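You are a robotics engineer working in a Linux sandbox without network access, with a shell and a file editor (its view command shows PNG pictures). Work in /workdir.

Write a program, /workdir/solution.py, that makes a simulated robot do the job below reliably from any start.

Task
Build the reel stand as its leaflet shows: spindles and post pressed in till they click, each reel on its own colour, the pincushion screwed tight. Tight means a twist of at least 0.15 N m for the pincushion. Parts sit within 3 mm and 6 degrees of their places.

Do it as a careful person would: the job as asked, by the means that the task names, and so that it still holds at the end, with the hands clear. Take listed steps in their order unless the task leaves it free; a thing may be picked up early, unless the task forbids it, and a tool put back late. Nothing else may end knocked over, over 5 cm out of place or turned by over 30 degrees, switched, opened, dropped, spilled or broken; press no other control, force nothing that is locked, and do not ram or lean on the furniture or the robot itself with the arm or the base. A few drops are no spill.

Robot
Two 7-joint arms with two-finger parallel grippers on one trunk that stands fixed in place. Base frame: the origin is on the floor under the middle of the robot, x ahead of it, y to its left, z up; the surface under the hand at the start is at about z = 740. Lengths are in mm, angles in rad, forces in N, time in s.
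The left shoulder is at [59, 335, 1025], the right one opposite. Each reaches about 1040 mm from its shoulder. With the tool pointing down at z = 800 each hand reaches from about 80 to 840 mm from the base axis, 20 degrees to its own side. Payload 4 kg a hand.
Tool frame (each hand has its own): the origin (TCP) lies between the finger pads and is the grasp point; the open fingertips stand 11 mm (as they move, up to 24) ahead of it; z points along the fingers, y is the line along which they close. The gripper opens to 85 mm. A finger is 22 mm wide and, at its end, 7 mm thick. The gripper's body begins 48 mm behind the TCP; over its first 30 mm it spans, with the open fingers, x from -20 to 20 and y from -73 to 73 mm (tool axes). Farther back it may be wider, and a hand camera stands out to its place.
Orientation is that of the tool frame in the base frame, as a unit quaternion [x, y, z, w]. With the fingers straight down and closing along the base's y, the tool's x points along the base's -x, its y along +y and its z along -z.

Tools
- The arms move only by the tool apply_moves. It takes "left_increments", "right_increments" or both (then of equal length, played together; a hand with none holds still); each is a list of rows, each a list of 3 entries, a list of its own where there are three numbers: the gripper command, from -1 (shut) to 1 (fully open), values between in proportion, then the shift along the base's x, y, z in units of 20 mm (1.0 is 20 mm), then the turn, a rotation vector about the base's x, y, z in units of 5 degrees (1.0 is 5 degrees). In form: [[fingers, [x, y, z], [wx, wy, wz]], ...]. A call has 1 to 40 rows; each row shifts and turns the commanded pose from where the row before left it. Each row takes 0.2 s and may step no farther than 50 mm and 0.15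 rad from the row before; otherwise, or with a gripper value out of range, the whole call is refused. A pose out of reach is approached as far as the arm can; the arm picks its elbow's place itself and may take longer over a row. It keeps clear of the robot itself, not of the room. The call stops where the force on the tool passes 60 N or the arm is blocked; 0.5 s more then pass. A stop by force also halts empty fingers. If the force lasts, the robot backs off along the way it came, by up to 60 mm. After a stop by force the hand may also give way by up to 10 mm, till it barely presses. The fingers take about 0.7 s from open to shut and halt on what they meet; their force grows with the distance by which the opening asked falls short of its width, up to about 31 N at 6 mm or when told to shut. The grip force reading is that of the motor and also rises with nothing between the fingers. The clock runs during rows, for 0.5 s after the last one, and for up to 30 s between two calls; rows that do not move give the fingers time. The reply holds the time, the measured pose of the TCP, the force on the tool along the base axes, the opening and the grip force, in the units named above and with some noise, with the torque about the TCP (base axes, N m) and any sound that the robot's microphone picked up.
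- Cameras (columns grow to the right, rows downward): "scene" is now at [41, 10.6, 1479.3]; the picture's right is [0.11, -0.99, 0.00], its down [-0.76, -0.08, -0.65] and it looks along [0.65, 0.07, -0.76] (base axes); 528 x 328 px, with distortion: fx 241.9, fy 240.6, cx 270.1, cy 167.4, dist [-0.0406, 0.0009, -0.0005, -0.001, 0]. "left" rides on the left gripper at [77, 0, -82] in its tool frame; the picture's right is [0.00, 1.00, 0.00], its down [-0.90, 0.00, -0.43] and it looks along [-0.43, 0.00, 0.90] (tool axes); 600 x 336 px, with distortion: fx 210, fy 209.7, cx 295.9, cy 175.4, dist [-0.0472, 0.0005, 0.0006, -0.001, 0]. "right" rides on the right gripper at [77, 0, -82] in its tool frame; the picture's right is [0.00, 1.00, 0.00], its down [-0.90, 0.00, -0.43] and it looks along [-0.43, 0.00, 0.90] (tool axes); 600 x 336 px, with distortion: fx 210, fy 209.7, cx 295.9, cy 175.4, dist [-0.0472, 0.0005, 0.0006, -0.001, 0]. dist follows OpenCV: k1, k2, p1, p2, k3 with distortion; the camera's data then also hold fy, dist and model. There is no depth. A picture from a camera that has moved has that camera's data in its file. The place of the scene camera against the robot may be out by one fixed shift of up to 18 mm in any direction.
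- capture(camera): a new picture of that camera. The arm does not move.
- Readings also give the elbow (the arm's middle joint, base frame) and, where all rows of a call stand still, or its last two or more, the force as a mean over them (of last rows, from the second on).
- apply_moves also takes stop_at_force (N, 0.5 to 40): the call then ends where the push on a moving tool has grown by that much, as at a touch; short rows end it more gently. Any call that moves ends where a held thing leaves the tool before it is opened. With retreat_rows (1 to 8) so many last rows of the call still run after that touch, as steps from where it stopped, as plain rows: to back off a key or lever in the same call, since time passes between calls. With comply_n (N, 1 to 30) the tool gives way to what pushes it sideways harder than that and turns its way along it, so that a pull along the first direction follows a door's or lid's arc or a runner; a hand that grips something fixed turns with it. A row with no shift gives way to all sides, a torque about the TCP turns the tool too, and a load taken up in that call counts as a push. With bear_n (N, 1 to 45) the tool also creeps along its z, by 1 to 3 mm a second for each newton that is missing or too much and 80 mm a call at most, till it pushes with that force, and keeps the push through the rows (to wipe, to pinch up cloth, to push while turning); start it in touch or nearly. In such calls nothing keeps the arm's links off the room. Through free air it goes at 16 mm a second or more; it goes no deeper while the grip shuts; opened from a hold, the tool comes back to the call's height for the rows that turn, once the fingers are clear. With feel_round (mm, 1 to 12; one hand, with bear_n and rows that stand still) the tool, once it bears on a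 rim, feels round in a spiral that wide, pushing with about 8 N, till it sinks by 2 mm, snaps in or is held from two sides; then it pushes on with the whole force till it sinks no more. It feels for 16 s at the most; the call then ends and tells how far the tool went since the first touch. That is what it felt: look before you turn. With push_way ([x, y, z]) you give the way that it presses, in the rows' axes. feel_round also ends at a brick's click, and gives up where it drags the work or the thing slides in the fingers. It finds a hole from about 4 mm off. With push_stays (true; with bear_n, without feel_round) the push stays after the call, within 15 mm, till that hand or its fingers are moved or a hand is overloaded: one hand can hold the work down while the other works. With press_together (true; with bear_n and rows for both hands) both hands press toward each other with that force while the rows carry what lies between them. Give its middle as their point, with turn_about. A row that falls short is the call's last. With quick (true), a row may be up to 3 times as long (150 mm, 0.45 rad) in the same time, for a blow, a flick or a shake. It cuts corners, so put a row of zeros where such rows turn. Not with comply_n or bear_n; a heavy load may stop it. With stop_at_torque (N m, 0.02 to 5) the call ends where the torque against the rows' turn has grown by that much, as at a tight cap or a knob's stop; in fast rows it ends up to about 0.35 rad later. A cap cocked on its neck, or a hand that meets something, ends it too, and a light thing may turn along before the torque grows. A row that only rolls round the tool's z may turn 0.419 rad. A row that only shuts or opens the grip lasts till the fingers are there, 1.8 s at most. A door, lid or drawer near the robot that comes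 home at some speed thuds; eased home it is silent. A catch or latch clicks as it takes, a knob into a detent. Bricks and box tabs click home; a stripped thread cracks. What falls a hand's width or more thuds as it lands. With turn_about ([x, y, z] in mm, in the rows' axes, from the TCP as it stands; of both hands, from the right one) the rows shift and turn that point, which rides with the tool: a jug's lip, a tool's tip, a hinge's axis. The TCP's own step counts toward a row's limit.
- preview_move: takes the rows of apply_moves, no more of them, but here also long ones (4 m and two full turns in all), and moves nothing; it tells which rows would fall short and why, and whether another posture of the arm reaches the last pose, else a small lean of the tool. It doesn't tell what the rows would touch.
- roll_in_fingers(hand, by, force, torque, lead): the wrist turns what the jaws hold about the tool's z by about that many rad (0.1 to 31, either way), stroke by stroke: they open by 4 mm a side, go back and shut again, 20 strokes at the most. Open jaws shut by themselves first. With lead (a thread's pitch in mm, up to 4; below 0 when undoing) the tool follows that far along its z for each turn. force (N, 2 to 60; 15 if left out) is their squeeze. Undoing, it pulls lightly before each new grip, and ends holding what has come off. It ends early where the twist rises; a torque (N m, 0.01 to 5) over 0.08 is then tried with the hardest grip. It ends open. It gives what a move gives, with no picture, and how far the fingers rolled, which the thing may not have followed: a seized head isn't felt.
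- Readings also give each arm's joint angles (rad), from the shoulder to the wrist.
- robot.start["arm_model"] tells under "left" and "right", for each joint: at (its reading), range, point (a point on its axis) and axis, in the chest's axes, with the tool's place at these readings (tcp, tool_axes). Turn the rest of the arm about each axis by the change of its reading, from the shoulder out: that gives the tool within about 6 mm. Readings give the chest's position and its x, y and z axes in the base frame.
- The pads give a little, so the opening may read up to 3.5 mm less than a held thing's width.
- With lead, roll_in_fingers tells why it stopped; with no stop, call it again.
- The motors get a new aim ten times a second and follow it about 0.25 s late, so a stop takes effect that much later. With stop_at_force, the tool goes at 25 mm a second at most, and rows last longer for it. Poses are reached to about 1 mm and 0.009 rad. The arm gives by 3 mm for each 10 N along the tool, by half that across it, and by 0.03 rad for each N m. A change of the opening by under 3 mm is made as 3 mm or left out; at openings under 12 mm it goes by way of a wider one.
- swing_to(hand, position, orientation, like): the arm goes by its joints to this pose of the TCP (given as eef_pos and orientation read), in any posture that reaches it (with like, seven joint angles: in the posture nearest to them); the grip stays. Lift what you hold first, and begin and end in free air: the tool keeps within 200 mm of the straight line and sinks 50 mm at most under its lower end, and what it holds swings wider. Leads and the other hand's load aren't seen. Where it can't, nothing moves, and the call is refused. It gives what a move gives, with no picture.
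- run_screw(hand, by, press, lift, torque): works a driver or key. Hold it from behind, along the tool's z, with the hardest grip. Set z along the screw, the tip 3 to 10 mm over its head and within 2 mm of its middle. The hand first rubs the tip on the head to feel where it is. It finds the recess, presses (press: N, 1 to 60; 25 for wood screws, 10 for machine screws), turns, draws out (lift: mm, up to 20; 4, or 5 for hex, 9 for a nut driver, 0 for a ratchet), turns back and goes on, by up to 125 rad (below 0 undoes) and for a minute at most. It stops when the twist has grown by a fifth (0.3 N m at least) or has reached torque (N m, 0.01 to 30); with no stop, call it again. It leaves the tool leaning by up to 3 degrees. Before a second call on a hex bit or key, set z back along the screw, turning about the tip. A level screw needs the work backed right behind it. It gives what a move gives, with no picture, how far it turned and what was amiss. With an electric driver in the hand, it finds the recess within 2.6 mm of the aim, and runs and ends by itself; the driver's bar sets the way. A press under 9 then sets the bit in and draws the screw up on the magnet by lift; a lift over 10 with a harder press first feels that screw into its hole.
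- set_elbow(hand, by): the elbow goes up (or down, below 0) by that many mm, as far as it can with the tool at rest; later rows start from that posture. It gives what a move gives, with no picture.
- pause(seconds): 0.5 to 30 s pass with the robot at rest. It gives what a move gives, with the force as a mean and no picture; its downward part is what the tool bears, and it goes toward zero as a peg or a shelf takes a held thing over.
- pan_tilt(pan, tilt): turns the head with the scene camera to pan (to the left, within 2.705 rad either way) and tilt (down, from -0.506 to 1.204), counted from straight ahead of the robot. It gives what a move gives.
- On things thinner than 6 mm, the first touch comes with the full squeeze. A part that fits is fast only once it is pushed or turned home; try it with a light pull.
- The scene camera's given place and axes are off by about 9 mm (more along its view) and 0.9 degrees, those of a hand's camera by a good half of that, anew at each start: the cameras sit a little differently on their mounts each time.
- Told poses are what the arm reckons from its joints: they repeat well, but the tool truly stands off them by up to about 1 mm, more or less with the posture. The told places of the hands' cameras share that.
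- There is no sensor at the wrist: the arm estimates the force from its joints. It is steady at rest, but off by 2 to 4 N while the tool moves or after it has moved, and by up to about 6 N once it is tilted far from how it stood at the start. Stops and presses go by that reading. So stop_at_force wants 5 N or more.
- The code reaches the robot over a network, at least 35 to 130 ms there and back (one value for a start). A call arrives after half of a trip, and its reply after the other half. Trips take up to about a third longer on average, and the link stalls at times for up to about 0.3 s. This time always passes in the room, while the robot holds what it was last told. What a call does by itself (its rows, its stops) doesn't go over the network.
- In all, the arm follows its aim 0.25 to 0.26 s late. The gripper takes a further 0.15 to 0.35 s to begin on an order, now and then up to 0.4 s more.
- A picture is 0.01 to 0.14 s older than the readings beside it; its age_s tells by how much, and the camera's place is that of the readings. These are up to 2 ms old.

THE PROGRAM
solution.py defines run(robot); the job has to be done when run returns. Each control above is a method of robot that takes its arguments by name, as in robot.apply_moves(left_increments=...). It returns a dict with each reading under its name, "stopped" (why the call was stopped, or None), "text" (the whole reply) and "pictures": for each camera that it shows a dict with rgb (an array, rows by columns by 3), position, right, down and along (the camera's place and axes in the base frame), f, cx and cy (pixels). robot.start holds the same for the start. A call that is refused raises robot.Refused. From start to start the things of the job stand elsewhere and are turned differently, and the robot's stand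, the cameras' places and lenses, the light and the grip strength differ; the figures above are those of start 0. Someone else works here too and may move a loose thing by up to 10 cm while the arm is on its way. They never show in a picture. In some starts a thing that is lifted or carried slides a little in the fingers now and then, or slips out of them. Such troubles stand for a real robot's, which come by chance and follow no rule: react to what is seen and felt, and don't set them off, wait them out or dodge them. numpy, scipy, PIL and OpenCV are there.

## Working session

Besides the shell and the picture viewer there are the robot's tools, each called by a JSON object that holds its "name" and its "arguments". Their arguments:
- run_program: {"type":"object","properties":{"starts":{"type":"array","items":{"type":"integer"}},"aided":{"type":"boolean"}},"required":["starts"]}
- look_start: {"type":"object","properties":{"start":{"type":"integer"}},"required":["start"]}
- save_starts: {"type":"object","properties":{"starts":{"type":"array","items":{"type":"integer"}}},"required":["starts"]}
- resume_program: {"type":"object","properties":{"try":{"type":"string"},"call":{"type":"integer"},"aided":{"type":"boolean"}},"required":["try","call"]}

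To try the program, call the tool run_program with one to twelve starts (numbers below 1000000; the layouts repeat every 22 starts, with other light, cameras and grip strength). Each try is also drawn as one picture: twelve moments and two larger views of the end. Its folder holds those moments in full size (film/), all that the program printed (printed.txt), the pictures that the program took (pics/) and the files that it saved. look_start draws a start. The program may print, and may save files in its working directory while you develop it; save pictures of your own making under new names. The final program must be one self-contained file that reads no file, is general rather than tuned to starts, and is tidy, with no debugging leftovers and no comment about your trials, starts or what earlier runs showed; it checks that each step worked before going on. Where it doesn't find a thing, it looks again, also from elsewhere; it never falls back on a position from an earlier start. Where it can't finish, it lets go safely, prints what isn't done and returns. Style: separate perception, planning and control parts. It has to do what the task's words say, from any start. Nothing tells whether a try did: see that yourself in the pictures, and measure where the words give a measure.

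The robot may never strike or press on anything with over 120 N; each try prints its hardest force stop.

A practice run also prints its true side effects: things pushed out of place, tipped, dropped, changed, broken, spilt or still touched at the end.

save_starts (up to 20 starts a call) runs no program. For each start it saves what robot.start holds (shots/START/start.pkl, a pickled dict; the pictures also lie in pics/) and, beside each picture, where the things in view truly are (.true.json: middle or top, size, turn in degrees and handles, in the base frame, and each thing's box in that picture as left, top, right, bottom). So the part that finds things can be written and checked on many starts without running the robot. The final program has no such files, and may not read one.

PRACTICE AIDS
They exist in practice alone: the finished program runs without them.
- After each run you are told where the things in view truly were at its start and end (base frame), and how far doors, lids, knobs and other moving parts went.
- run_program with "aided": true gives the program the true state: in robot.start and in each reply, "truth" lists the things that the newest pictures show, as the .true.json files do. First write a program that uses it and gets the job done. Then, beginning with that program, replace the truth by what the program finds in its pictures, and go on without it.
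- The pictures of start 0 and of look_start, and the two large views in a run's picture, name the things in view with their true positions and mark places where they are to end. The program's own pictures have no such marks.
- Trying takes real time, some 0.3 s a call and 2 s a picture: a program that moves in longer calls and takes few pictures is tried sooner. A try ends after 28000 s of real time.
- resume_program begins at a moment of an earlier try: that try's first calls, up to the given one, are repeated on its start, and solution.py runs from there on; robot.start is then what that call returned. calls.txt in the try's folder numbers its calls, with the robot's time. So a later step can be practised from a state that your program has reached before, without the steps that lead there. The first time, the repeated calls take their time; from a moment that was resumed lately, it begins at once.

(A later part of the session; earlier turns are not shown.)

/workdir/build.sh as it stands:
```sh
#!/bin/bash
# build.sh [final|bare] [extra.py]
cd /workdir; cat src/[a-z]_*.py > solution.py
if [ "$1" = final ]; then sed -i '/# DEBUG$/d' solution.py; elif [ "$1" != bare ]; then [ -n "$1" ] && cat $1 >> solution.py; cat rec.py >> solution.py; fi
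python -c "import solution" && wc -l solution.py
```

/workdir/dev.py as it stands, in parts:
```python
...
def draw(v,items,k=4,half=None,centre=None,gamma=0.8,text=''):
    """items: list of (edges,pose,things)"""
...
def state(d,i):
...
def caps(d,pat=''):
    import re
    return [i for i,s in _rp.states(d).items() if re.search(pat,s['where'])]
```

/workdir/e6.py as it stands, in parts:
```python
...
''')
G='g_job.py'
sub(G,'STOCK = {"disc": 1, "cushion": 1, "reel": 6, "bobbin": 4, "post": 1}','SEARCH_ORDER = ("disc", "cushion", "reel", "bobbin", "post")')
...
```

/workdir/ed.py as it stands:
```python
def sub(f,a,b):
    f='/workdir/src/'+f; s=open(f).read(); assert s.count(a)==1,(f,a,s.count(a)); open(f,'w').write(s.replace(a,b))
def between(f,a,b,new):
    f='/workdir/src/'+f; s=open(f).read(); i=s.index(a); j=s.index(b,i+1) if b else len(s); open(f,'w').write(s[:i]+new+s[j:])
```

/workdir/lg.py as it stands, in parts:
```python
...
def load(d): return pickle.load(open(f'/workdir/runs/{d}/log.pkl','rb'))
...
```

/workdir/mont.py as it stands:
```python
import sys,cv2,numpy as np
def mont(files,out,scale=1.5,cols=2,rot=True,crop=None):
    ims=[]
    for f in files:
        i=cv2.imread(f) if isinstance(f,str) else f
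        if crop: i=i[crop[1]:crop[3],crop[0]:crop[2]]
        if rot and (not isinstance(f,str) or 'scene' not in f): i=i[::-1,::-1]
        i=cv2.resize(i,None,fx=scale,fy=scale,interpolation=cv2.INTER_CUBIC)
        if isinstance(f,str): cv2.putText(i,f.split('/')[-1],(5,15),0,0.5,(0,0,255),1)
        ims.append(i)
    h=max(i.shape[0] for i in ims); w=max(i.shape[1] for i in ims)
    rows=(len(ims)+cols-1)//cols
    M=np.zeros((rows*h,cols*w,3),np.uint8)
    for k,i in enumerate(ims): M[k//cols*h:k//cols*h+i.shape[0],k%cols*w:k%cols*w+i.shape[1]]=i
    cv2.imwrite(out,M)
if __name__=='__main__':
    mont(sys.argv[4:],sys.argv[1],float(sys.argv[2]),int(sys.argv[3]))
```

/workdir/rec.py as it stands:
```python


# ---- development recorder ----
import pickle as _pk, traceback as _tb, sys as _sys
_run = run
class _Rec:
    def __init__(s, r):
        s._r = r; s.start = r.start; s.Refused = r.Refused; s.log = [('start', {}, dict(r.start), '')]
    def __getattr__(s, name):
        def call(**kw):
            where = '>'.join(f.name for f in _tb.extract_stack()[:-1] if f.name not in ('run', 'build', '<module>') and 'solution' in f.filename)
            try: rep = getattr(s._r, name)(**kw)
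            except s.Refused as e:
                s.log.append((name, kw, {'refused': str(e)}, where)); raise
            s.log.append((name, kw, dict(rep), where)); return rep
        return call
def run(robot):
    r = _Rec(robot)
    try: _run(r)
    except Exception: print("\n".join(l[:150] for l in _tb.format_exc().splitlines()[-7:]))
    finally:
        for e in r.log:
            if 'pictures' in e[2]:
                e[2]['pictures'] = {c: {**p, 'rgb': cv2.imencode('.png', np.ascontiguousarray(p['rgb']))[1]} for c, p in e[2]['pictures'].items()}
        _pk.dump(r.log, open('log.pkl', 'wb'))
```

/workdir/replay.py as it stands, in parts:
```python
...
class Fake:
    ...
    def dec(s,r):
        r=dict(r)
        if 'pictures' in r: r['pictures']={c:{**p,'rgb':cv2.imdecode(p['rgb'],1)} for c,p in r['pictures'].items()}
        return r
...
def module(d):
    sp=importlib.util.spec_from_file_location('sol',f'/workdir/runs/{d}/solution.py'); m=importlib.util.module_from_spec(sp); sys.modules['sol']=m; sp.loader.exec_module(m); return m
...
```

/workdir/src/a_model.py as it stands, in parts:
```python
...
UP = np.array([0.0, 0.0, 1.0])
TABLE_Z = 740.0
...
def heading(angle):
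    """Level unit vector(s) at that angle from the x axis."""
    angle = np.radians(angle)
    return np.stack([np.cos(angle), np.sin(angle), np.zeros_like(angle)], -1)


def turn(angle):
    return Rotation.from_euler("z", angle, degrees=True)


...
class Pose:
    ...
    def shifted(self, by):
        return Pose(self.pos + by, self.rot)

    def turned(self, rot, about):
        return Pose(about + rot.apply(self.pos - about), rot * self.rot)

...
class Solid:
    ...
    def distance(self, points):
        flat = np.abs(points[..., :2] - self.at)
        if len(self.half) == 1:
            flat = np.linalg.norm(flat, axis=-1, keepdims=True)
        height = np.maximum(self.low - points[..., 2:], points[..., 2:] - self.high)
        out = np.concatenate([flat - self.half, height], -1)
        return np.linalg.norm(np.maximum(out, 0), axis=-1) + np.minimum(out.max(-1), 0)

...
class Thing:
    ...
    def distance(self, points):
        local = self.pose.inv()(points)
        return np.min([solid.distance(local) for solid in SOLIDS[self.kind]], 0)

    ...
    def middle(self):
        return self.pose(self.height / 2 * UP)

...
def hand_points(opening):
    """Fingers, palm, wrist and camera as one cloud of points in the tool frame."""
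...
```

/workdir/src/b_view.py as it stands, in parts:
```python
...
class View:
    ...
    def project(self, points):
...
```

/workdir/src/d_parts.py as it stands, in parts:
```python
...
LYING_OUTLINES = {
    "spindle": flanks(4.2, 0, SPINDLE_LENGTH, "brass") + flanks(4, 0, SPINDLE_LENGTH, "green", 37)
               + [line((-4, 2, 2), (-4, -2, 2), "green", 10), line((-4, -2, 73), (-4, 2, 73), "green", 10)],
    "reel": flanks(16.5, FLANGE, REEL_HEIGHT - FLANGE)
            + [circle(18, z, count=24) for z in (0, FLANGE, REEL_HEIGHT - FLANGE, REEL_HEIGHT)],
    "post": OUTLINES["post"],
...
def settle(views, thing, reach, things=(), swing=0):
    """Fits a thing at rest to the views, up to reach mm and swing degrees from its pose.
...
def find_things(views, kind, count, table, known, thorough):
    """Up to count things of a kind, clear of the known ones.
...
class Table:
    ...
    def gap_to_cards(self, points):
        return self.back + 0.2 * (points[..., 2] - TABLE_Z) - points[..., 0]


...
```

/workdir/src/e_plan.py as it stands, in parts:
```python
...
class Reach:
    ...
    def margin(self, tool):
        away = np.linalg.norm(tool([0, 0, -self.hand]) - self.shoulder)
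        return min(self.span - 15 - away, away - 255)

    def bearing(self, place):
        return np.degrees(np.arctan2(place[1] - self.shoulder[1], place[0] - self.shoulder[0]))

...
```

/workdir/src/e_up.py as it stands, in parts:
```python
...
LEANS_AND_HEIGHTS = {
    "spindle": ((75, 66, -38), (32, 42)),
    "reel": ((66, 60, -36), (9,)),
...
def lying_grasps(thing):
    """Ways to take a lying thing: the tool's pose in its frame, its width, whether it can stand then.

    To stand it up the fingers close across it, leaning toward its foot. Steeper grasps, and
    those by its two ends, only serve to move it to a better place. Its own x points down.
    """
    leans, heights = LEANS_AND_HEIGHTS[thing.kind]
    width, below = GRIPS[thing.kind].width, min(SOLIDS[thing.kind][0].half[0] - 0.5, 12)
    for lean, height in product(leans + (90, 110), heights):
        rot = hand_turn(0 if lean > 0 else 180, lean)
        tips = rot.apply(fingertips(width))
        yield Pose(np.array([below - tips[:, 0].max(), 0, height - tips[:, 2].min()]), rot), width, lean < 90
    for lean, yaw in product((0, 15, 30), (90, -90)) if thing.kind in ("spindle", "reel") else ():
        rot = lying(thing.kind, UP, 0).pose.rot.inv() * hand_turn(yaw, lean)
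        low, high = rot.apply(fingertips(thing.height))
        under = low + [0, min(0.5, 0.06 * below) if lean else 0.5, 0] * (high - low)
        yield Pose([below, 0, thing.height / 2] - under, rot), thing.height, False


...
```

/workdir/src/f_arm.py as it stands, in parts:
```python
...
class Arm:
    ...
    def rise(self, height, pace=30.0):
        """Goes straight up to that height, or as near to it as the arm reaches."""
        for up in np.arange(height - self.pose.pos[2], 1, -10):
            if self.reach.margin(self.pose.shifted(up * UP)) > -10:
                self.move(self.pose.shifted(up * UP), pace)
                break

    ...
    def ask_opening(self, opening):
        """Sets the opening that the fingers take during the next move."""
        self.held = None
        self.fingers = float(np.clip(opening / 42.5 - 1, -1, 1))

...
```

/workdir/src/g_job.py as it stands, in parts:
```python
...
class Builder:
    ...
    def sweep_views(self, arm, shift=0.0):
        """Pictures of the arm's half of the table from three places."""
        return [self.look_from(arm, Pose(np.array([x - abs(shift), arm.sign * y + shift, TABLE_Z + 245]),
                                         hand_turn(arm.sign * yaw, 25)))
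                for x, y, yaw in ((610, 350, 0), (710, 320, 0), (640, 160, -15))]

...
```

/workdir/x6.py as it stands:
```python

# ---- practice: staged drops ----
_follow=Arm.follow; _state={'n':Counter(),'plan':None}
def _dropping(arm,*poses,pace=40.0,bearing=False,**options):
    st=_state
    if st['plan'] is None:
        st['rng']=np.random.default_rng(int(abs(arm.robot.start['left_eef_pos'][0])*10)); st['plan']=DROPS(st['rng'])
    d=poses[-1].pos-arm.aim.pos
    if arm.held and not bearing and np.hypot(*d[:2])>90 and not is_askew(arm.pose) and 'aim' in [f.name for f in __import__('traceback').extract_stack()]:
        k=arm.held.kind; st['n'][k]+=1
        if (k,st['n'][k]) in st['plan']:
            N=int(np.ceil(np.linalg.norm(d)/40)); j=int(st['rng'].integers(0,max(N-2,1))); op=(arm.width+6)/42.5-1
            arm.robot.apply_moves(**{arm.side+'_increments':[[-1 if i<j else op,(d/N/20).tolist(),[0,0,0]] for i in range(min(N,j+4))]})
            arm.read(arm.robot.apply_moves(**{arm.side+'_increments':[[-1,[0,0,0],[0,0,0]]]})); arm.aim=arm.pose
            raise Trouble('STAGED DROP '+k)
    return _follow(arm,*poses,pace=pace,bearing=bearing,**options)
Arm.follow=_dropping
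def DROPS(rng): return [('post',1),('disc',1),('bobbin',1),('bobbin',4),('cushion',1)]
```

```bash
cd /workdir && python replay.py 032_start17 032_start5 032_start3 2>&1 | tail -3; cat > t35.py <<'E'
from dev import *
d='032_start17'; ims=[]
for i in caps(d,'stand_up>seize>confirm'):
    s=state(d,i); t=min([t for t in s.loose if t.lies],key=lambda t:np.linalg.norm((t.middle-s.v.tool.pos)[:2]))
    p,m=settle([s.v],t,9,s.things); print(i,t.middle,p.pos-t.pose.pos,m)
    ims.append(draw(s.v,[(LYING_OUTLINES['spindle'],t.pose,s.things)],k=2,half=100,text=f'{i} {m:.2f}'))
i=caps(d,'inspect')[1]; s=state(d,i); ims.append(draw(s.v,[],k=2,half=100,centre=s.v.project(np.array([798,207,744.]))))
mont(ims,'v/a.png',1,3,rot=False)
import lg
L=lg.load(d); m=__import__('replay').module(d)
class R: start=L[0][2]
reaches={k:Arm(R,k).reach for k in('left','right')}
s=state(d,caps(d,'inspect')[2]); t=[t for t in s.loose if t.lies][0]; t.pose,_=settle([s.v],t,12,s.things,10); print(t.middle,t.pose.rot.apply(UP),s.table)
others=[o for o in s.things if o is not t]
for flip in(0,180):
  P=t.pose.turned(turn(flip),t.middle)
  for g,w,st in lying_grasps(t):
    tool=P*g; op=min(85,w+12); pts=tool(hand_points(op))
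    print(flip,round(180-tool.tilt),w,st,'reach',round(reaches['left'].margin(tool)),round(reaches['left'].margin(tool.shifted(80*UP))),'cards',s.table.gap_to_cards(pts).min().round(),'things',min((o.distance(pts).min().round(),o.kind) for o in others),'back',(-tool.rot.apply(UP)@heading(reaches['left'].bearing(tool.pos))).round(2))
E
python t35.py
```

```text
Still running in the background as job /tmp/bash_jobs.1000/2083348546bc (pid 7724).
```

View /workdir/v/a.png

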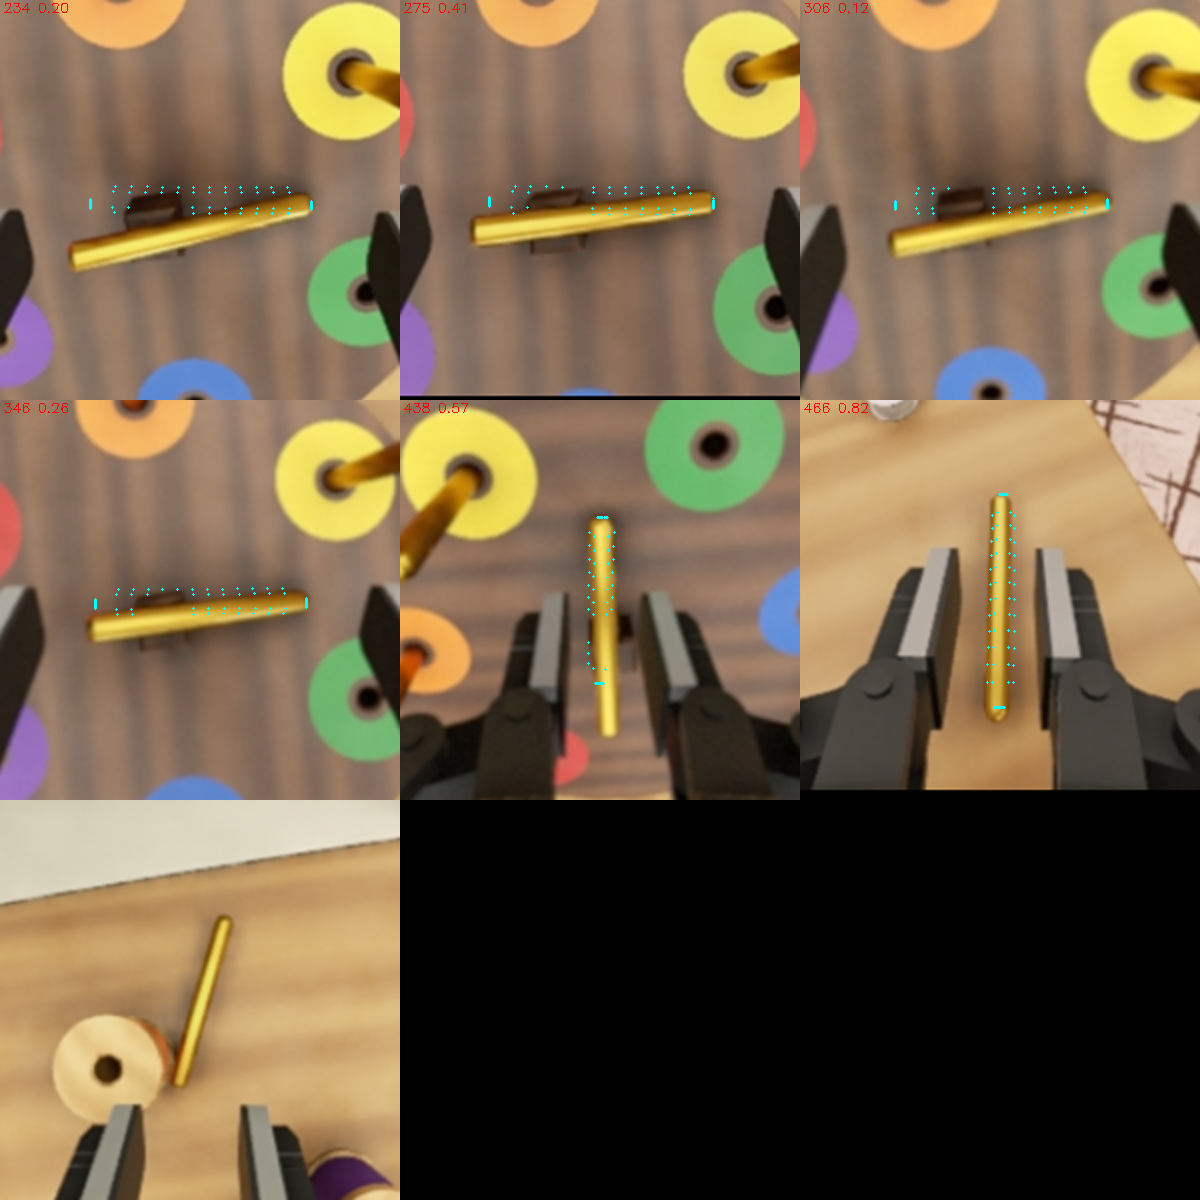

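```bash
cd /workdir; J=/tmp/bash_jobs.1000/2083348546bc; cat $J/rc $J/stdout $J/stderr 2>&1 | tail -50; ls -la v/a.png; nproc; uptime
```

```text
0
032_start5 113
replayed only 555 557
032_start3 118
234 [691.  -36.  762.8] [-4.   2.6  0. ] 0.19722622632980347
275 [690.6 -35.7 764.2] [-4.   5.4  0. ] 0.40979188680648804
306 [690.3 -35.9 764.4] [-5.5  6.9  0. ] 0.11996189504861832
346 [690.8 -36.  764.6] [ -2. -10.   0.] 0.259106308221817
438 [690.6 -35.9 764.3] [-2.4  1.8  0. ] 0.5670620203018188
466 [ 628. -371.  744.] [-0.8  1.5  0. ] 0.8235294222831726
[797.4 206.7 744. ] [-0.9  0.4  0. ] Table(low=array([ 518., -436.]), high=array([878., 440.]), back=np.float64(857.0))
0 15 8 True reach 61 51 cards 48.0 things (np.float64(-8.0), 'reel') back -0.25
0 15 8 True reach 70 60 cards 57.0 things (np.float64(-14.0), 'reel') back -0.25
0 24 8 True reach 108 99 cards 49.0 things (np.float64(-10.0), 'reel') back -0.39
0 24 8 True reach 117 109 cards 58.0 things (np.float64(-15.0), 'reel') back -0.39
0 52 8 True reach 219 224 cards 51.0 things (np.float64(-14.0), 'reel') back -0.76
0 52 8 True reach 228 233 cards 60.0 things (np.float64(-15.0), 'reel') back -0.76
0 0 8 False reach -22 -32 cards 32.0 things (np.float64(-4.0), 'reel') back 0.0
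0 0 8 False reach -12 -22 cards 41.0 things (np.float64(-10.0), 'reel') back 0.0
0 20 8 False reach -132 -139 cards -44.0 things (np.float64(0.0), 'reel') back 0.33
0 20 8 False reach -122 -129 cards -35.0 things (np.float64(-7.0), 'reel') back 0.33
0 0 75.0 False reach -27 -35 cards -3.0 things (np.float64(-1.0), 'reel') back 0.0
0 0 75.0 False reach -27 -35 cards -3.0 things (np.float64(-1.0), 'reel') back 0.0
0 15 75.0 False reach -51 -58 cards -7.0 things (np.float64(-3.0), 'reel') back 0.07
0 15 75.0 False reach -9 -17 cards 1.0 things (np.float64(-3.0), 'reel') back -0.07
0 30 75.0 False reach -82 -86 cards -20.0 things (np.float64(-5.0), 'reel') back 0.14
0 30 75.0 False reach 1 -4 cards 7.0 things (np.float64(-2.0), 'reel') back -0.13
180 15 8 True reach -115 -123 cards -51.0 things (np.float64(8.0), 'reel') back 0.25
180 15 8 True reach -125 -132 cards -60.0 things (np.float64(18.0), 'reel') back 0.25
180 24 8 True reach -162 -168 cards -74.0 things (np.float64(10.0), 'reel') back 0.39
180 24 8 True reach -172 -177 cards -83.0 things (np.float64(19.0), 'reel') back 0.39
180 52 8 True reach -285 -283 cards -199.0 things (np.float64(10.0), 'reel') back 0.76
180 52 8 True reach -295 -292 cards -208.0 things (np.float64(20.0), 'reel') back 0.76
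180 0 8 False reach -32 -42 cards -25.0 things (np.float64(0.0), 'reel') back -0.0
180 0 8 False reach -42 -51 cards -34.0 things (np.float64(9.0), 'reel') back -0.0
180 20 8 False reach 78 69 cards 17.0 things (np.float64(-6.0), 'reel') back -0.33
180 20 8 False reach 69 60 cards 8.0 things (np.float64(-3.0), 'reel') back -0.33
180 0 75.0 False reach -27 -35 cards -3.0 things (np.float64(-1.0), 'reel') back 0.0
180 0 75.0 False reach -27 -35 cards -3.0 things (np.float64(-1.0), 'reel') back -0.0
180 15 75.0 False reach -9 -17 cards 1.0 things (np.float64(-3.0), 'reel') back -0.07
180 15 75.0 False reach -51 -58 cards -7.0 things (np.float64(-3.0), 'reel') back 0.07
180 30 75.0 False reach 1 -4 cards 7.0 things (np.float64(-2.0), 'reel') back -0.13
180 30 75.0 False reach -82 -86 cards -20.0 things (np.float64(-5.0), 'reel') back 0.14
-rw-r--r-- 1 agent agent 1150111 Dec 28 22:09 v/a.png
2
 22:15:51 up 10:17,  0 users,  load average: 0.00, 0.24, 0.52
```

View /workdir/v/a.png

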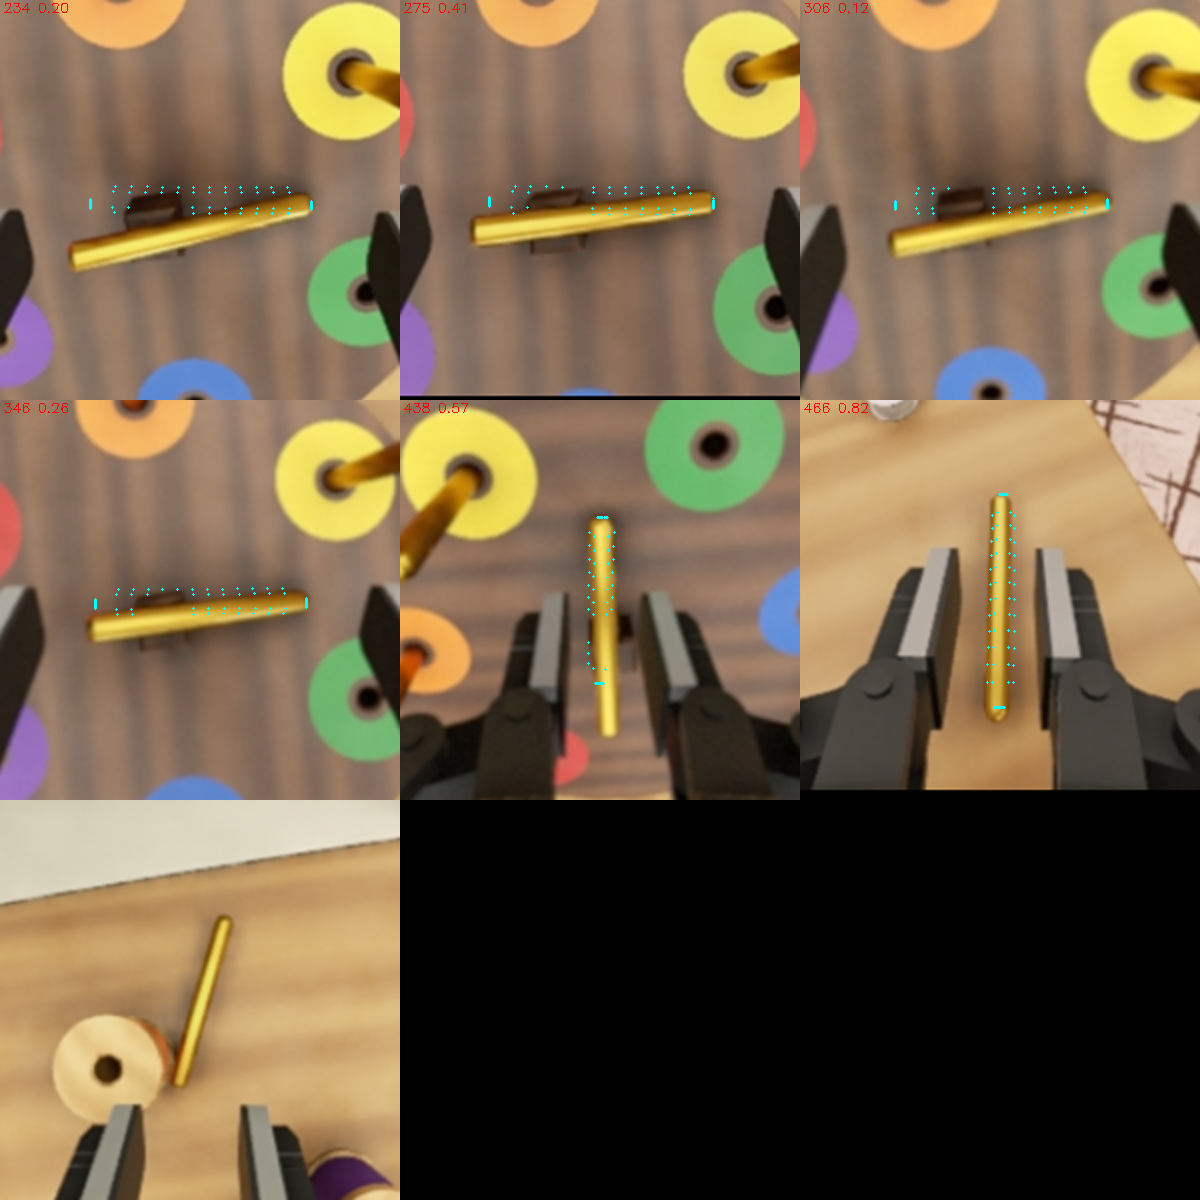

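```bash
cd /workdir && python - <<'E'
from ed import *
sub('e_up.py','(32, 42)','(32, 42, 52)')
sub('e_up.py','leans + (90, 110)','leans + (90, 110, 125)')
E
cat > t32.py <<'E'
from dev import *
import dev
d='032_start5'; C=caps(d,'look_again'); ims=[]
for k in range(0,len(C),6):
    if not 280<C[k]<400: continue
    S=[state(d,i) for i in C[k:k+6]]; s=state(d,[i for i in caps(d) if i>C[k+5]][0]); views=[q.v for q in S]
    known=[s.base,s.rack]+s.mounted+[t for t in s.loose if t.kind in('disc','cushion')]
    dev.DBG=D=[]; t0=time.time()
    out=find_things(views,'reel',6-sum(t.kind=='reel' for t in s.mounted),s.table,known,True)
    print(C[k],f'{time.time()-t0:.0f}s',' '.join(f"{'L' if t.lies else 'S'}{'*' if t in out else ''}{t.middle[0]:.0f},{t.middle[1]:.0f},{t.middle[2]:.0f}:{sc:.2f}/{m:.2f}" for t,sc,m in D if m>0.36))
    ims+=[(255*np.clip(q.v.rgb,0,1)).astype(np.uint8)[:,:,::-1] for q in S if q.side=='left'][1:]
mont(ims,'v/a.png',1,2,rot=False)
E
timeout 500 python t32.py; python lg.py 032_start5 270 285 'thud|grip>' | cut -c1-100
```

```text
286 13s S*715,248,763:0.98/0.99 S*798,191,763:0.98/0.97 S*672,413,763:0.98/0.77 S*601,187,763:0.98/0.95 L*602,393,758:0.91/0.45 L599,196,758:0.89/0.42 S*714,-35,784:0.98/0.92 L713,-27,779:0.51/0.39
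348 12s S*798,191,763:0.98/1.00 S*715,247,763:0.98/0.94 S*600,186,763:0.98/0.93 S516,-406,763:0.76/0.39 L715,245,758:0.50/0.37
366 1s S*715,247,763:0.98/0.88 S*797,191,763:0.98/0.90 S*600,186,763:0.98/0.95 S*600,411,763:0.96/0.78
278 t509 r 1  p551.9,-26.4,779.2 y32 F0.4,1.0,2.7 w35.2   _short>take>seize>grip>set_opening>_droppi
281 t514 r 6  p788.6,-18.1,891.7 y32 F-1.1,-0.2,-1.5 w42.0  thud _short>put>start_on_seat>aim>travel
```

View /workdir/v/a.png

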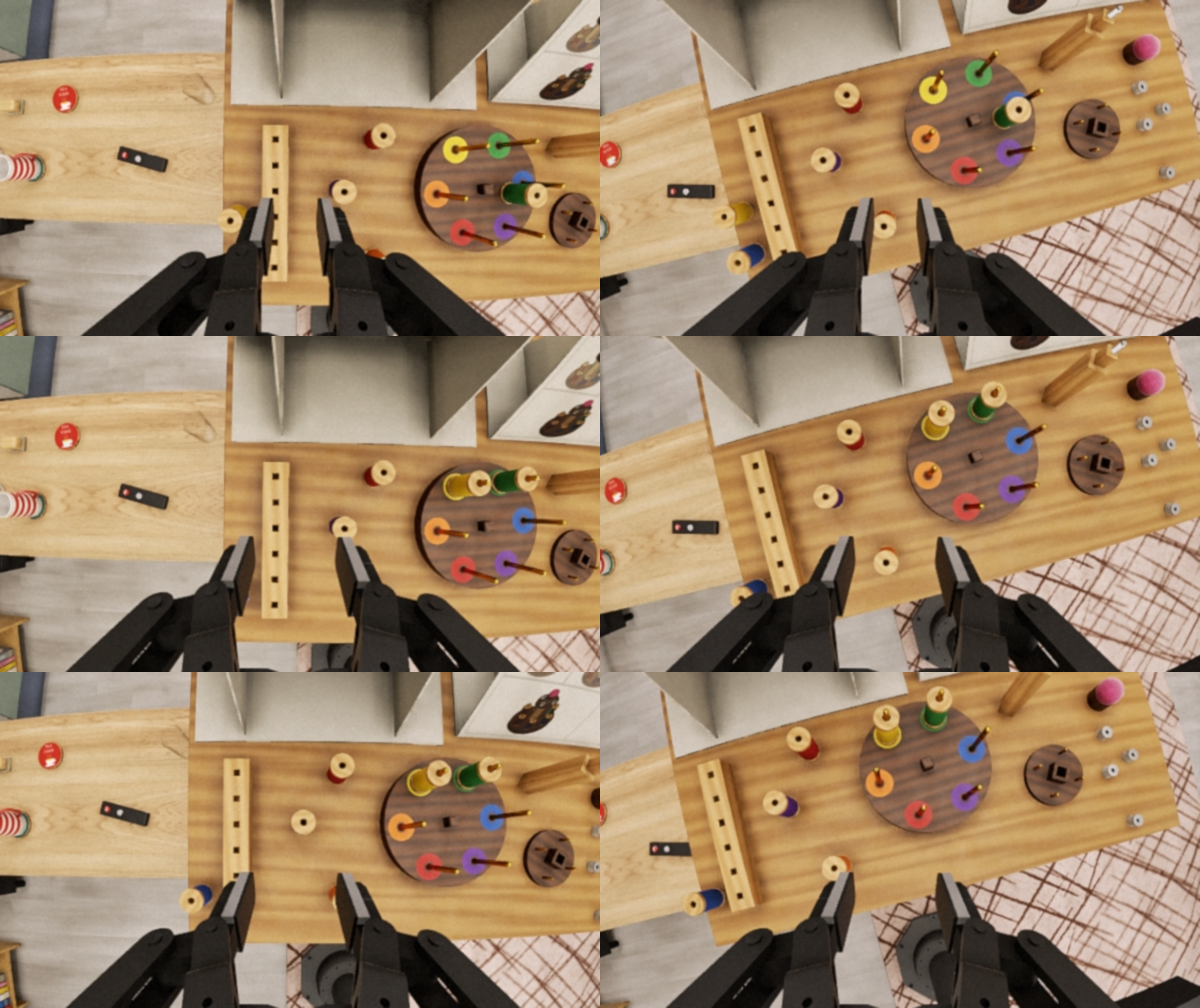

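```bash
cd /workdir && python - <<'E'
from ed import *
sub('g_job.py','''from three places."""
''','''from three places."""
        arm.rise(TABLE_Z + 200)
        arm.ask_opening(85)
''')
E
./build.sh x6.py
```

```text
2001 solution.py
```

{"name": "run_program", "arguments": {"starts": [6,7,8]}}

```text
start 6: the program ran to its end; ended at 743 s after 476 calls; force stops 0; side effects: none; picture: runs/033_start6/film.png
truly, at the start (base frame, mm): reel stand base middle [691.0, 108.0, 758.0], turned -13.0 degrees; red cotton reel middle [639.0, 367.0, 763.0], turned -62.0 degrees; orange cotton reel middle [542.0, 371.0, 763.0], turned -167.0 degrees; yellow cotton reel middle [795.0, 497.0, 763.0], turned -87.0 degrees; green cotton reel middle [640.0, 281.0, 763.0], turned -96.0 degrees; blue cotton reel middle [759.0, 304.0, 763.0], turned -61.0 degrees; purple cotton reel middle [762.0, 379.0, 763.0], turned -89.0 degrees; bobbin disc middle [609.0, -108.0, 752.0], turned -94.0 degrees; bobbin middle [618.0, -225.0, 746.0], turned 140.0 degrees; bobbin middle [814.0, -231.0, 746.0], turned -29.0 degrees; bobbin middle [554.0, -260.0, 746.0], turned 149.0 degrees; bobbin middle [805.0, -75.0, 746.0], turned -175.0 degrees; spindle middle [590.0, 442.0, 783.0], turned -92.0 degrees; spindle middle [630.0, 441.0, 783.0], turned -92.0 degrees; spindle middle [670.0, 440.0, 783.0], turned -92.0 degrees; spindle middle [710.0, 439.0, 783.0], turned -92.0 degrees
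truly, at the end (base frame, mm): reel stand base middle [692.0, 110.0, 758.0], turned -12.0 degrees; red cotton reel middle [640.0, 53.0, 785.0], turned -89.0 degrees; orange cotton reel middle [616.0, 126.0, 785.0], turned 168.0 degrees; yellow cotton reel middle [669.0, 184.0, 785.0], turned -134.0 degrees; green cotton reel middle [745.0, 167.0, 785.0], turned -105.0 degrees; blue cotton reel middle [768.0, 94.0, 785.0], turned -78.0 degrees; purple cotton reel middle [716.0, 36.0, 785.0], turned -67.0 degrees; bobbin disc middle [625.0, 19.0, 792.0], turned -53.0 degrees; bobbin middle [618.0, -225.0, 746.0], turned 140.0 degrees; bobbin middle [814.0, -231.0, 746.0], turned -29.0 degrees; bobbin middle [554.0, -260.0, 746.0], turned 149.0 degrees; bobbin middle [805.0, -75.0, 746.0], turned -175.0 degrees; spindle middle [768.0, 93.0, 786.0], turned -122.0 degrees; spindle middle [744.0, 167.0, 786.0], turned -117.0 degrees; spindle middle [715.0, 35.0, 786.0], turned -126.0 degrees; spindle middle [668.0, 184.0, 786.0], turned -115.0 degrees
high reel 3.2
Looking again: STAGED DROP post
  at 266
294 inspect post [ 774. -139.  754.] 0.84
294 right post [ 774. -139.  754.] left 11.8 lean -35 28 to [664. 267. 754.] 90
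313 set down post (0, 0) 0.9
315 right post [643. 328. 754.] left 0.0 lean -18 28 to [643. 328. 740.] 0
333 set down post (0, 0) -1.8
363 pressed on post True
Looking again: STAGED DROP disc
  at 375
Looking again: no disc stands in sight
  at 392
Looking again: no disc stands in sight
  at 411
Looking again: no disc stands in sight
  at 427
Looking again: no disc stands in sight
  at 443
Looking again: no disc stands in sight
  at 460
Looking again: no disc stands in sight
  at 475
Stopped: the disc couldn't be fitted. Not done: 1 x disc, 4 x bobbin, 1 x cushion

start 7: the program ran to its end; ended at 1067 s after 702 calls; force stops 0; side effects: none; picture: runs/033_start7/film.png
truly, at the start (base frame, mm): reel stand base middle [704.0, -12.0, 758.0], turned -91.0 degrees; red cotton reel middle [646.0, 138.0, 763.0], turned -85.0 degrees; orange cotton reel middle [799.0, 275.0, 763.0], turned -157.0 degrees; yellow cotton reel middle [563.0, 125.0, 763.0], turned 89.0 degrees; green cotton reel middle [658.0, 281.0, 763.0], turned 21.0 degrees; blue cotton reel middle [626.0, 208.0, 763.0], turned 10.0 degrees; purple cotton reel middle [777.0, 179.0, 763.0], turned 37.0 degrees; bobbin disc middle [606.0, -230.0, 752.0], turned -114.0 degrees; bobbin middle [814.0, -370.0, 746.0], turned -97.0 degrees; bobbin middle [564.0, 43.0, 746.0], turned -126.0 degrees; bobbin middle [729.0, -309.0, 746.0], turned -153.0 degrees; bobbin middle [643.0, -391.0, 746.0], turned 46.0 degrees; spindle middle [572.0, 368.0, 783.0], turned -91.0 degrees; spindle middle [612.0, 368.0, 783.0], turned -91.0 degrees; spindle middle [652.0, 367.0, 783.0], turned -91.0 degrees; spindle middle [692.0, 367.0, 783.0], turned -91.0 degrees
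truly, at the end (base frame, mm): reel stand base middle [705.0, -11.0, 758.0], turned -91.0 degrees; red cotton reel middle [639.0, 28.0, 785.0], turned -96.0 degrees; orange cotton reel middle [707.0, 67.0, 785.0], turned -176.0 degrees; yellow cotton reel middle [774.0, 26.0, 785.0], turned 88.0 degrees; green cotton reel middle [773.0, -51.0, 785.0], turned -3.0 degrees; blue cotton reel middle [704.0, -89.0, 785.0], turned -11.0 degrees; purple cotton reel middle [638.0, -49.0, 785.0], turned 14.0 degrees; bobbin disc middle [706.0, -11.0, 869.0], turned -91.0 degrees; bobbin middle [704.0, -49.0, 871.0], turned -36.0 degrees; bobbin middle [679.0, 6.0, 871.0], turned -133.0 degrees; bobbin middle [743.0, -12.0, 871.0], turned -132.0 degrees; bobbin middle [706.0, 26.0, 871.0], turned 119.0 degrees; spindle middle [774.0, 27.0, 786.0], turned -121.0 degrees; spindle middle [772.0, -51.0, 786.0], turned -123.0 degrees; spindle middle [707.0, 67.0, 786.0], turned -117.0 degrees; spindle middle [704.0, -89.0, 786.0], turned -130.0 degrees
Looking again: the reel isn't where it was
  at 149
Looking again: STAGED DROP post
  at 289
Looking again: STAGED DROP disc
  at 338
Looking again: STAGED DROP bobbin
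  at 387
Looking again: the fingers met something beside the bobbin
  at 410
458 bobbin 0.63 [-1.  -0.1 -9. ]
Looking again: the fingers met something beside the bobbin
  at 473
Looking again: STAGED DROP bobbin
  at 499
Looking again: the fingers met something beside the bobbin
  at 523
Looking again: the fingers met something beside the bobbin
  at 566
Looking again: the fingers met something beside the bobbin
  at 588
Looking again: the fingers met something beside the bobbin
  at 609
Looking again: the fingers met something beside the bobbin
  at 632
Looking again: the fingers met something beside the bobbin
  at 654
Looking again: the fingers met something beside the bobbin
  at 677
Looking again: the fingers met something beside the bobbin
  at 700
Stopped: the bobbin couldn't be fitted. Not done: 1 x bobbin, 1 x cushion

start 8: the program ran to its end; ended at 773 s after 441 calls; force stops 0; side effects: none; picture: runs/033_start8/film.png
truly, at the start (base frame, mm): reel stand base middle [704.0, -10.0, 758.0], turned -83.0 degrees; red cotton reel middle [528.0, 105.0, 763.0], turned -54.0 degrees; orange cotton reel middle [593.0, 293.0, 763.0], turned -80.0 degrees; yellow cotton reel middle [719.0, 283.0, 763.0], turned -8.0 degrees; green cotton reel middle [728.0, 205.0, 763.0], turned -140.0 degrees; blue cotton reel middle [657.0, 244.0, 763.0], turned 23.0 degrees; purple cotton reel middle [802.0, 236.0, 763.0], turned 100.0 degrees; bobbin disc middle [611.0, -208.0, 752.0], turned -173.0 degrees; bobbin middle [725.0, -169.0, 746.0], turned -61.0 degrees; bobbin middle [762.0, -349.0, 746.0], turned 177.0 degrees; bobbin middle [605.0, -320.0, 746.0], turned -165.0 degrees; bobbin middle [680.0, -332.0, 746.0], turned 16.0 degrees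; spindle middle [605.0, 356.0, 783.0], turned -90.0 degrees; spindle middle [645.0, 356.0, 783.0], turned -90.0 degrees; spindle middle [685.0, 356.0, 783.0], turned -90.0 degrees; spindle middle [725.0, 355.0, 783.0], turned -90.0 degrees
truly, at the end (base frame, mm): reel stand base middle [703.0, -10.0, 758.0], turned -84.0 degrees; red cotton reel middle [632.0, 22.0, 785.0], turned -57.0 degrees; orange cotton reel middle [695.0, 67.0, 785.0], turned -68.0 degrees; yellow cotton reel middle [766.0, 36.0, 785.0], turned -28.0 degrees; green cotton reel middle [774.0, -41.0, 785.0], turned -158.0 degrees; blue cotton reel middle [712.0, -87.0, 785.0], turned -1.0 degrees; purple cotton reel middle [640.0, -55.0, 785.0], turned 72.0 degrees; bobbin disc middle [611.0, -208.0, 752.0], turned -173.0 degrees; bobbin middle [725.0, -169.0, 746.0], turned -61.0 degrees; bobbin middle [762.0, -349.0, 746.0], turned 177.0 degrees; bobbin middle [605.0, -320.0, 746.0], turned -165.0 degrees; bobbin middle [680.0, -332.0, 746.0], turned 16.0 degrees; spindle middle [775.0, -41.0, 786.0], turned -121.0 degrees; spindle middle [766.0, 36.0, 786.0], turned -116.0 degrees; spindle middle [712.0, -87.0, 786.0], turned -125.0 degrees; spindle middle [695.0, 68.0, 786.0], turned -116.0 degrees
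Looking again: the reel isn't where it was
  at 196
Looking again: STAGED DROP post
  at 288
316 inspect post [ 805. -196.  754.] 0.86
Looking again: no post stands in sight
  at 316
340 inspect post [ 796. -181.  754.] 0.56
Looking again: no post stands in sight
  at 340
368 inspect post [ 787. -167.  754.] 0.71
Looking again: no post stands in sight
  at 368
397 inspect post [ 805. -196.  754.] 0.83
Looking again: no post stands in sight
  at 397
425 inspect post [ 787. -167.  754.] 0.68
Looking again: no post stands in sight
  at 425
Looking again: no post stands in sight
  at 441
Stopped: the post couldn't be fitted. Not done: 1 x post, 1 x disc, 4 x bobbin, 1 x cushion
```

```bash
cd /workdir && cat > peek.py <<'E'
"""peek.py RUN:CALL ... : montage of raw captures (nearest capture at or before the call)."""
import sys,cv2,numpy as np,lg
from mont import mont
ims=[];L={}
for a in sys.argv[1:]:
    d,i=a.split(':'); i=int(i); L.setdefault(d,lg.load(d)); log=L[d]
    while log[i][0]!='capture': i-=1
    p=list(log[i][2]['pictures'].values())[0]; im=cv2.imdecode(p['rgb'],1)[:,:,::-1].copy()
    cv2.putText(im,f'{d} {i}',(5,15),0,0.5,(0,0,255),1); ims.append(im)
mont(ims,'v/a.png',1,2,rot=False)
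E
python peek.py 033_start6:381 033_start6:384 033_start7:410 033_start7:523 033_start8:313 033_start8:337; python lg.py 033_start7 404 412 | cut -c1-130;  python lg.py 033_start7 466 474 | cut -c1-130; python lg.py 033_start7 516 524 | cut -c1-130; (python replay.py 033_start6 033_start7 033_start8 > o1.txt 2>&1 &)
```

```text
404 capture right look_again>sweep_views>look_from>look
405 t649 r 5  p675.0,6.8,932.9 y-11 F0.2,0.2,0.4 w31.5   take>seize>travel>move>_dropping
406 t650 r 1  p673.4,7.2,922.2 y-11 F1.3,0.3,1.0 w31.5   take>seize>travel>move>_dropping
407 capture right take>seize>confirm>look
408 t652 r 6 [6.0] p673.2,7.3,904.3 y-11 F0.0,0.4,2.2 w31.5 STOP  take>seize>feel_to>_dropping
409 t653 r 4 [6.0] p673.0,7.5,904.4 y-11 F0.0,0.5,1.9 w31.5 STOP  take>seize>feel_to>_dropping
410 t654 r 2  p673.5,6.9,939.8 y-11 F-0.1,-0.4,-1.7 w31.5   look_again>sweep_views>rise>move>_dropping
411 t657 r 11  p549.7,-409.4,984.9 y0 F0.9,-0.4,-0.8 w84.9   look_again>sweep_views>look_from>travel>move>_dropping
466 t735 r 1  p539.9,-440.1,989.8 y-0 F-0.7,1.3,0.5 w30.4   take>use>park>travel>move>_dropping
467 t739 l 12  p672.8,8.8,930.3 y-18 F-0.6,0.1,0.1 w30.8   take>seize>travel>move>_dropping
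468 t740 l 1  p672.4,7.3,923.1 y-18 F-0.5,0.1,0.8 w30.8   take>seize>travel>move>_dropping
469 capture left take>seize>confirm>look
470 t741 l 1  p672.8,9.6,924.3 y-18 F-0.3,-0.1,-0.2 w30.8   take>seize>move>_dropping
471 t743 l 7 [6.0] p671.7,9.4,905.6 y-18 F-1.1,0.4,0.7 w30.8 STOP  take>seize>feel_to>_dropping
472 t744 l 5 [6.0] p671.3,9.6,905.3 y-18 F-0.8,-0.5,1.2 w30.8 STOP  take>seize>feel_to>_dropping
473 t745 l 2  p671.7,10.3,939.7 y-18 F-0.9,0.4,-1.3 w30.8   look_again>sweep_views>rise>move>_dropping
516 t806 l 1  p671.8,6.9,922.2 y-8 F0.0,-0.1,1.1 w31.3   take>seize>travel>move>_dropping
517 capture left take>seize>confirm>look
518 t807 l 1  p672.0,8.4,922.7 y-8 F0.2,-0.3,1.0 w31.3   take>seize>move>_dropping
519 t809 l 7 [6.0] p673.8,8.2,898.4 y-7 F2.0,-0.8,6.0 w31.3   take>seize>feel_to>_dropping
520 t810 l 1  p674.0,8.9,898.6 y-7 F0.9,-2.2,1.3 w31.3   take>seize>feel_to>ease>_dropping
521 t811 l 3 [6.0] p674.1,8.2,897.8 y-8 F2.3,-0.6,5.5 w31.3   take>seize>feel_to>_dropping
522 t812 l 1  p674.2,8.3,897.7 y-8 F1.7,-1.3,0.2 w31.3   take>seize>feel_to>ease>_dropping
523 t813 l 2  p672.6,8.2,939.6 y-8 F-1.0,-0.1,-0.8 w31.3   look_again>sweep_views>rise>move>_dropping
```

View /workdir/v/a.png

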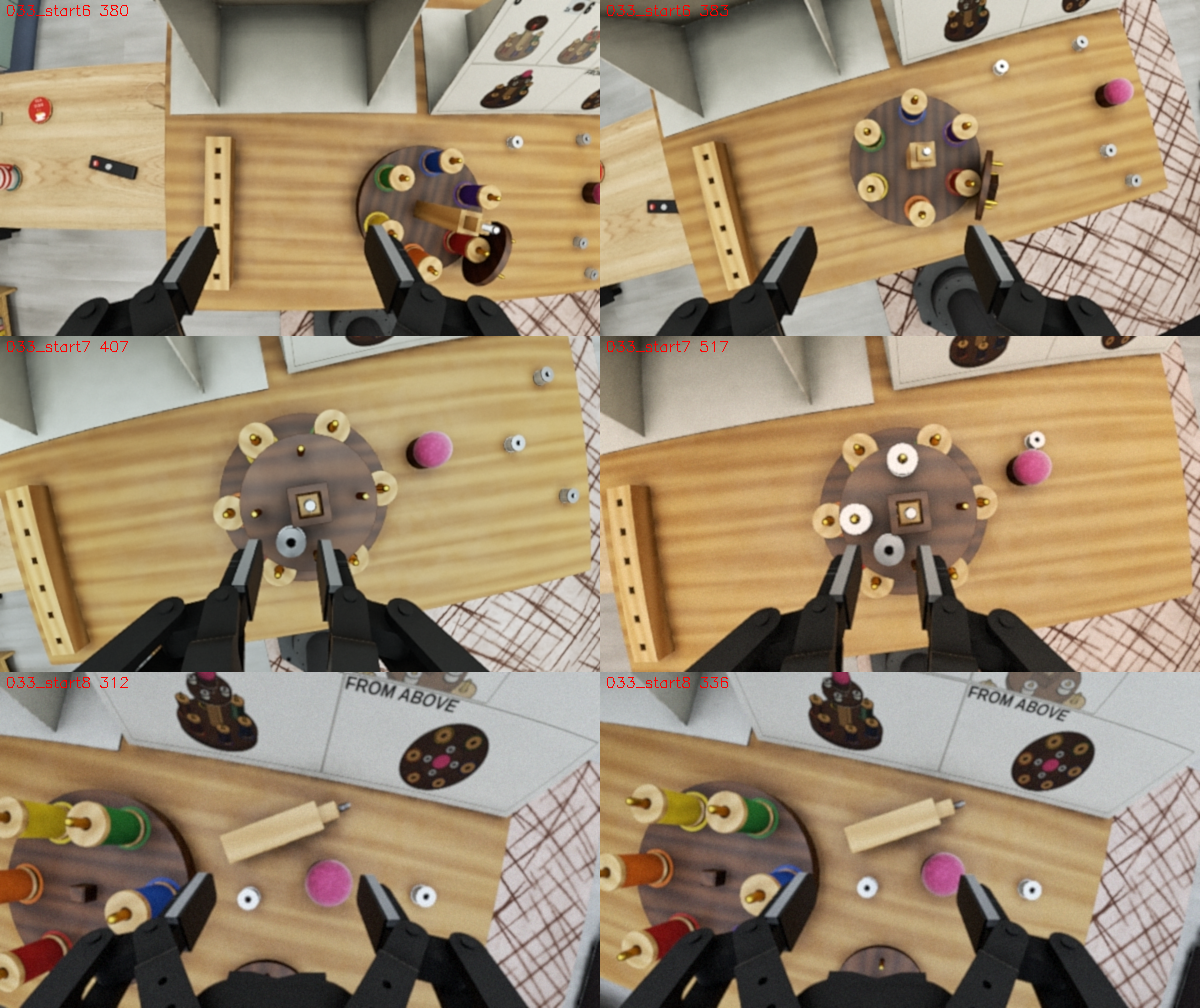

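```bash
cd /workdir && sleep 400; cat o1.txt; ls runs/033*/states.pkl
```

```text
EXC the disc couldn't be fitted
EXC the bobbin couldn't be fitted
runs/033_start6/states.pkl
runs/033_start7/states.pkl
```

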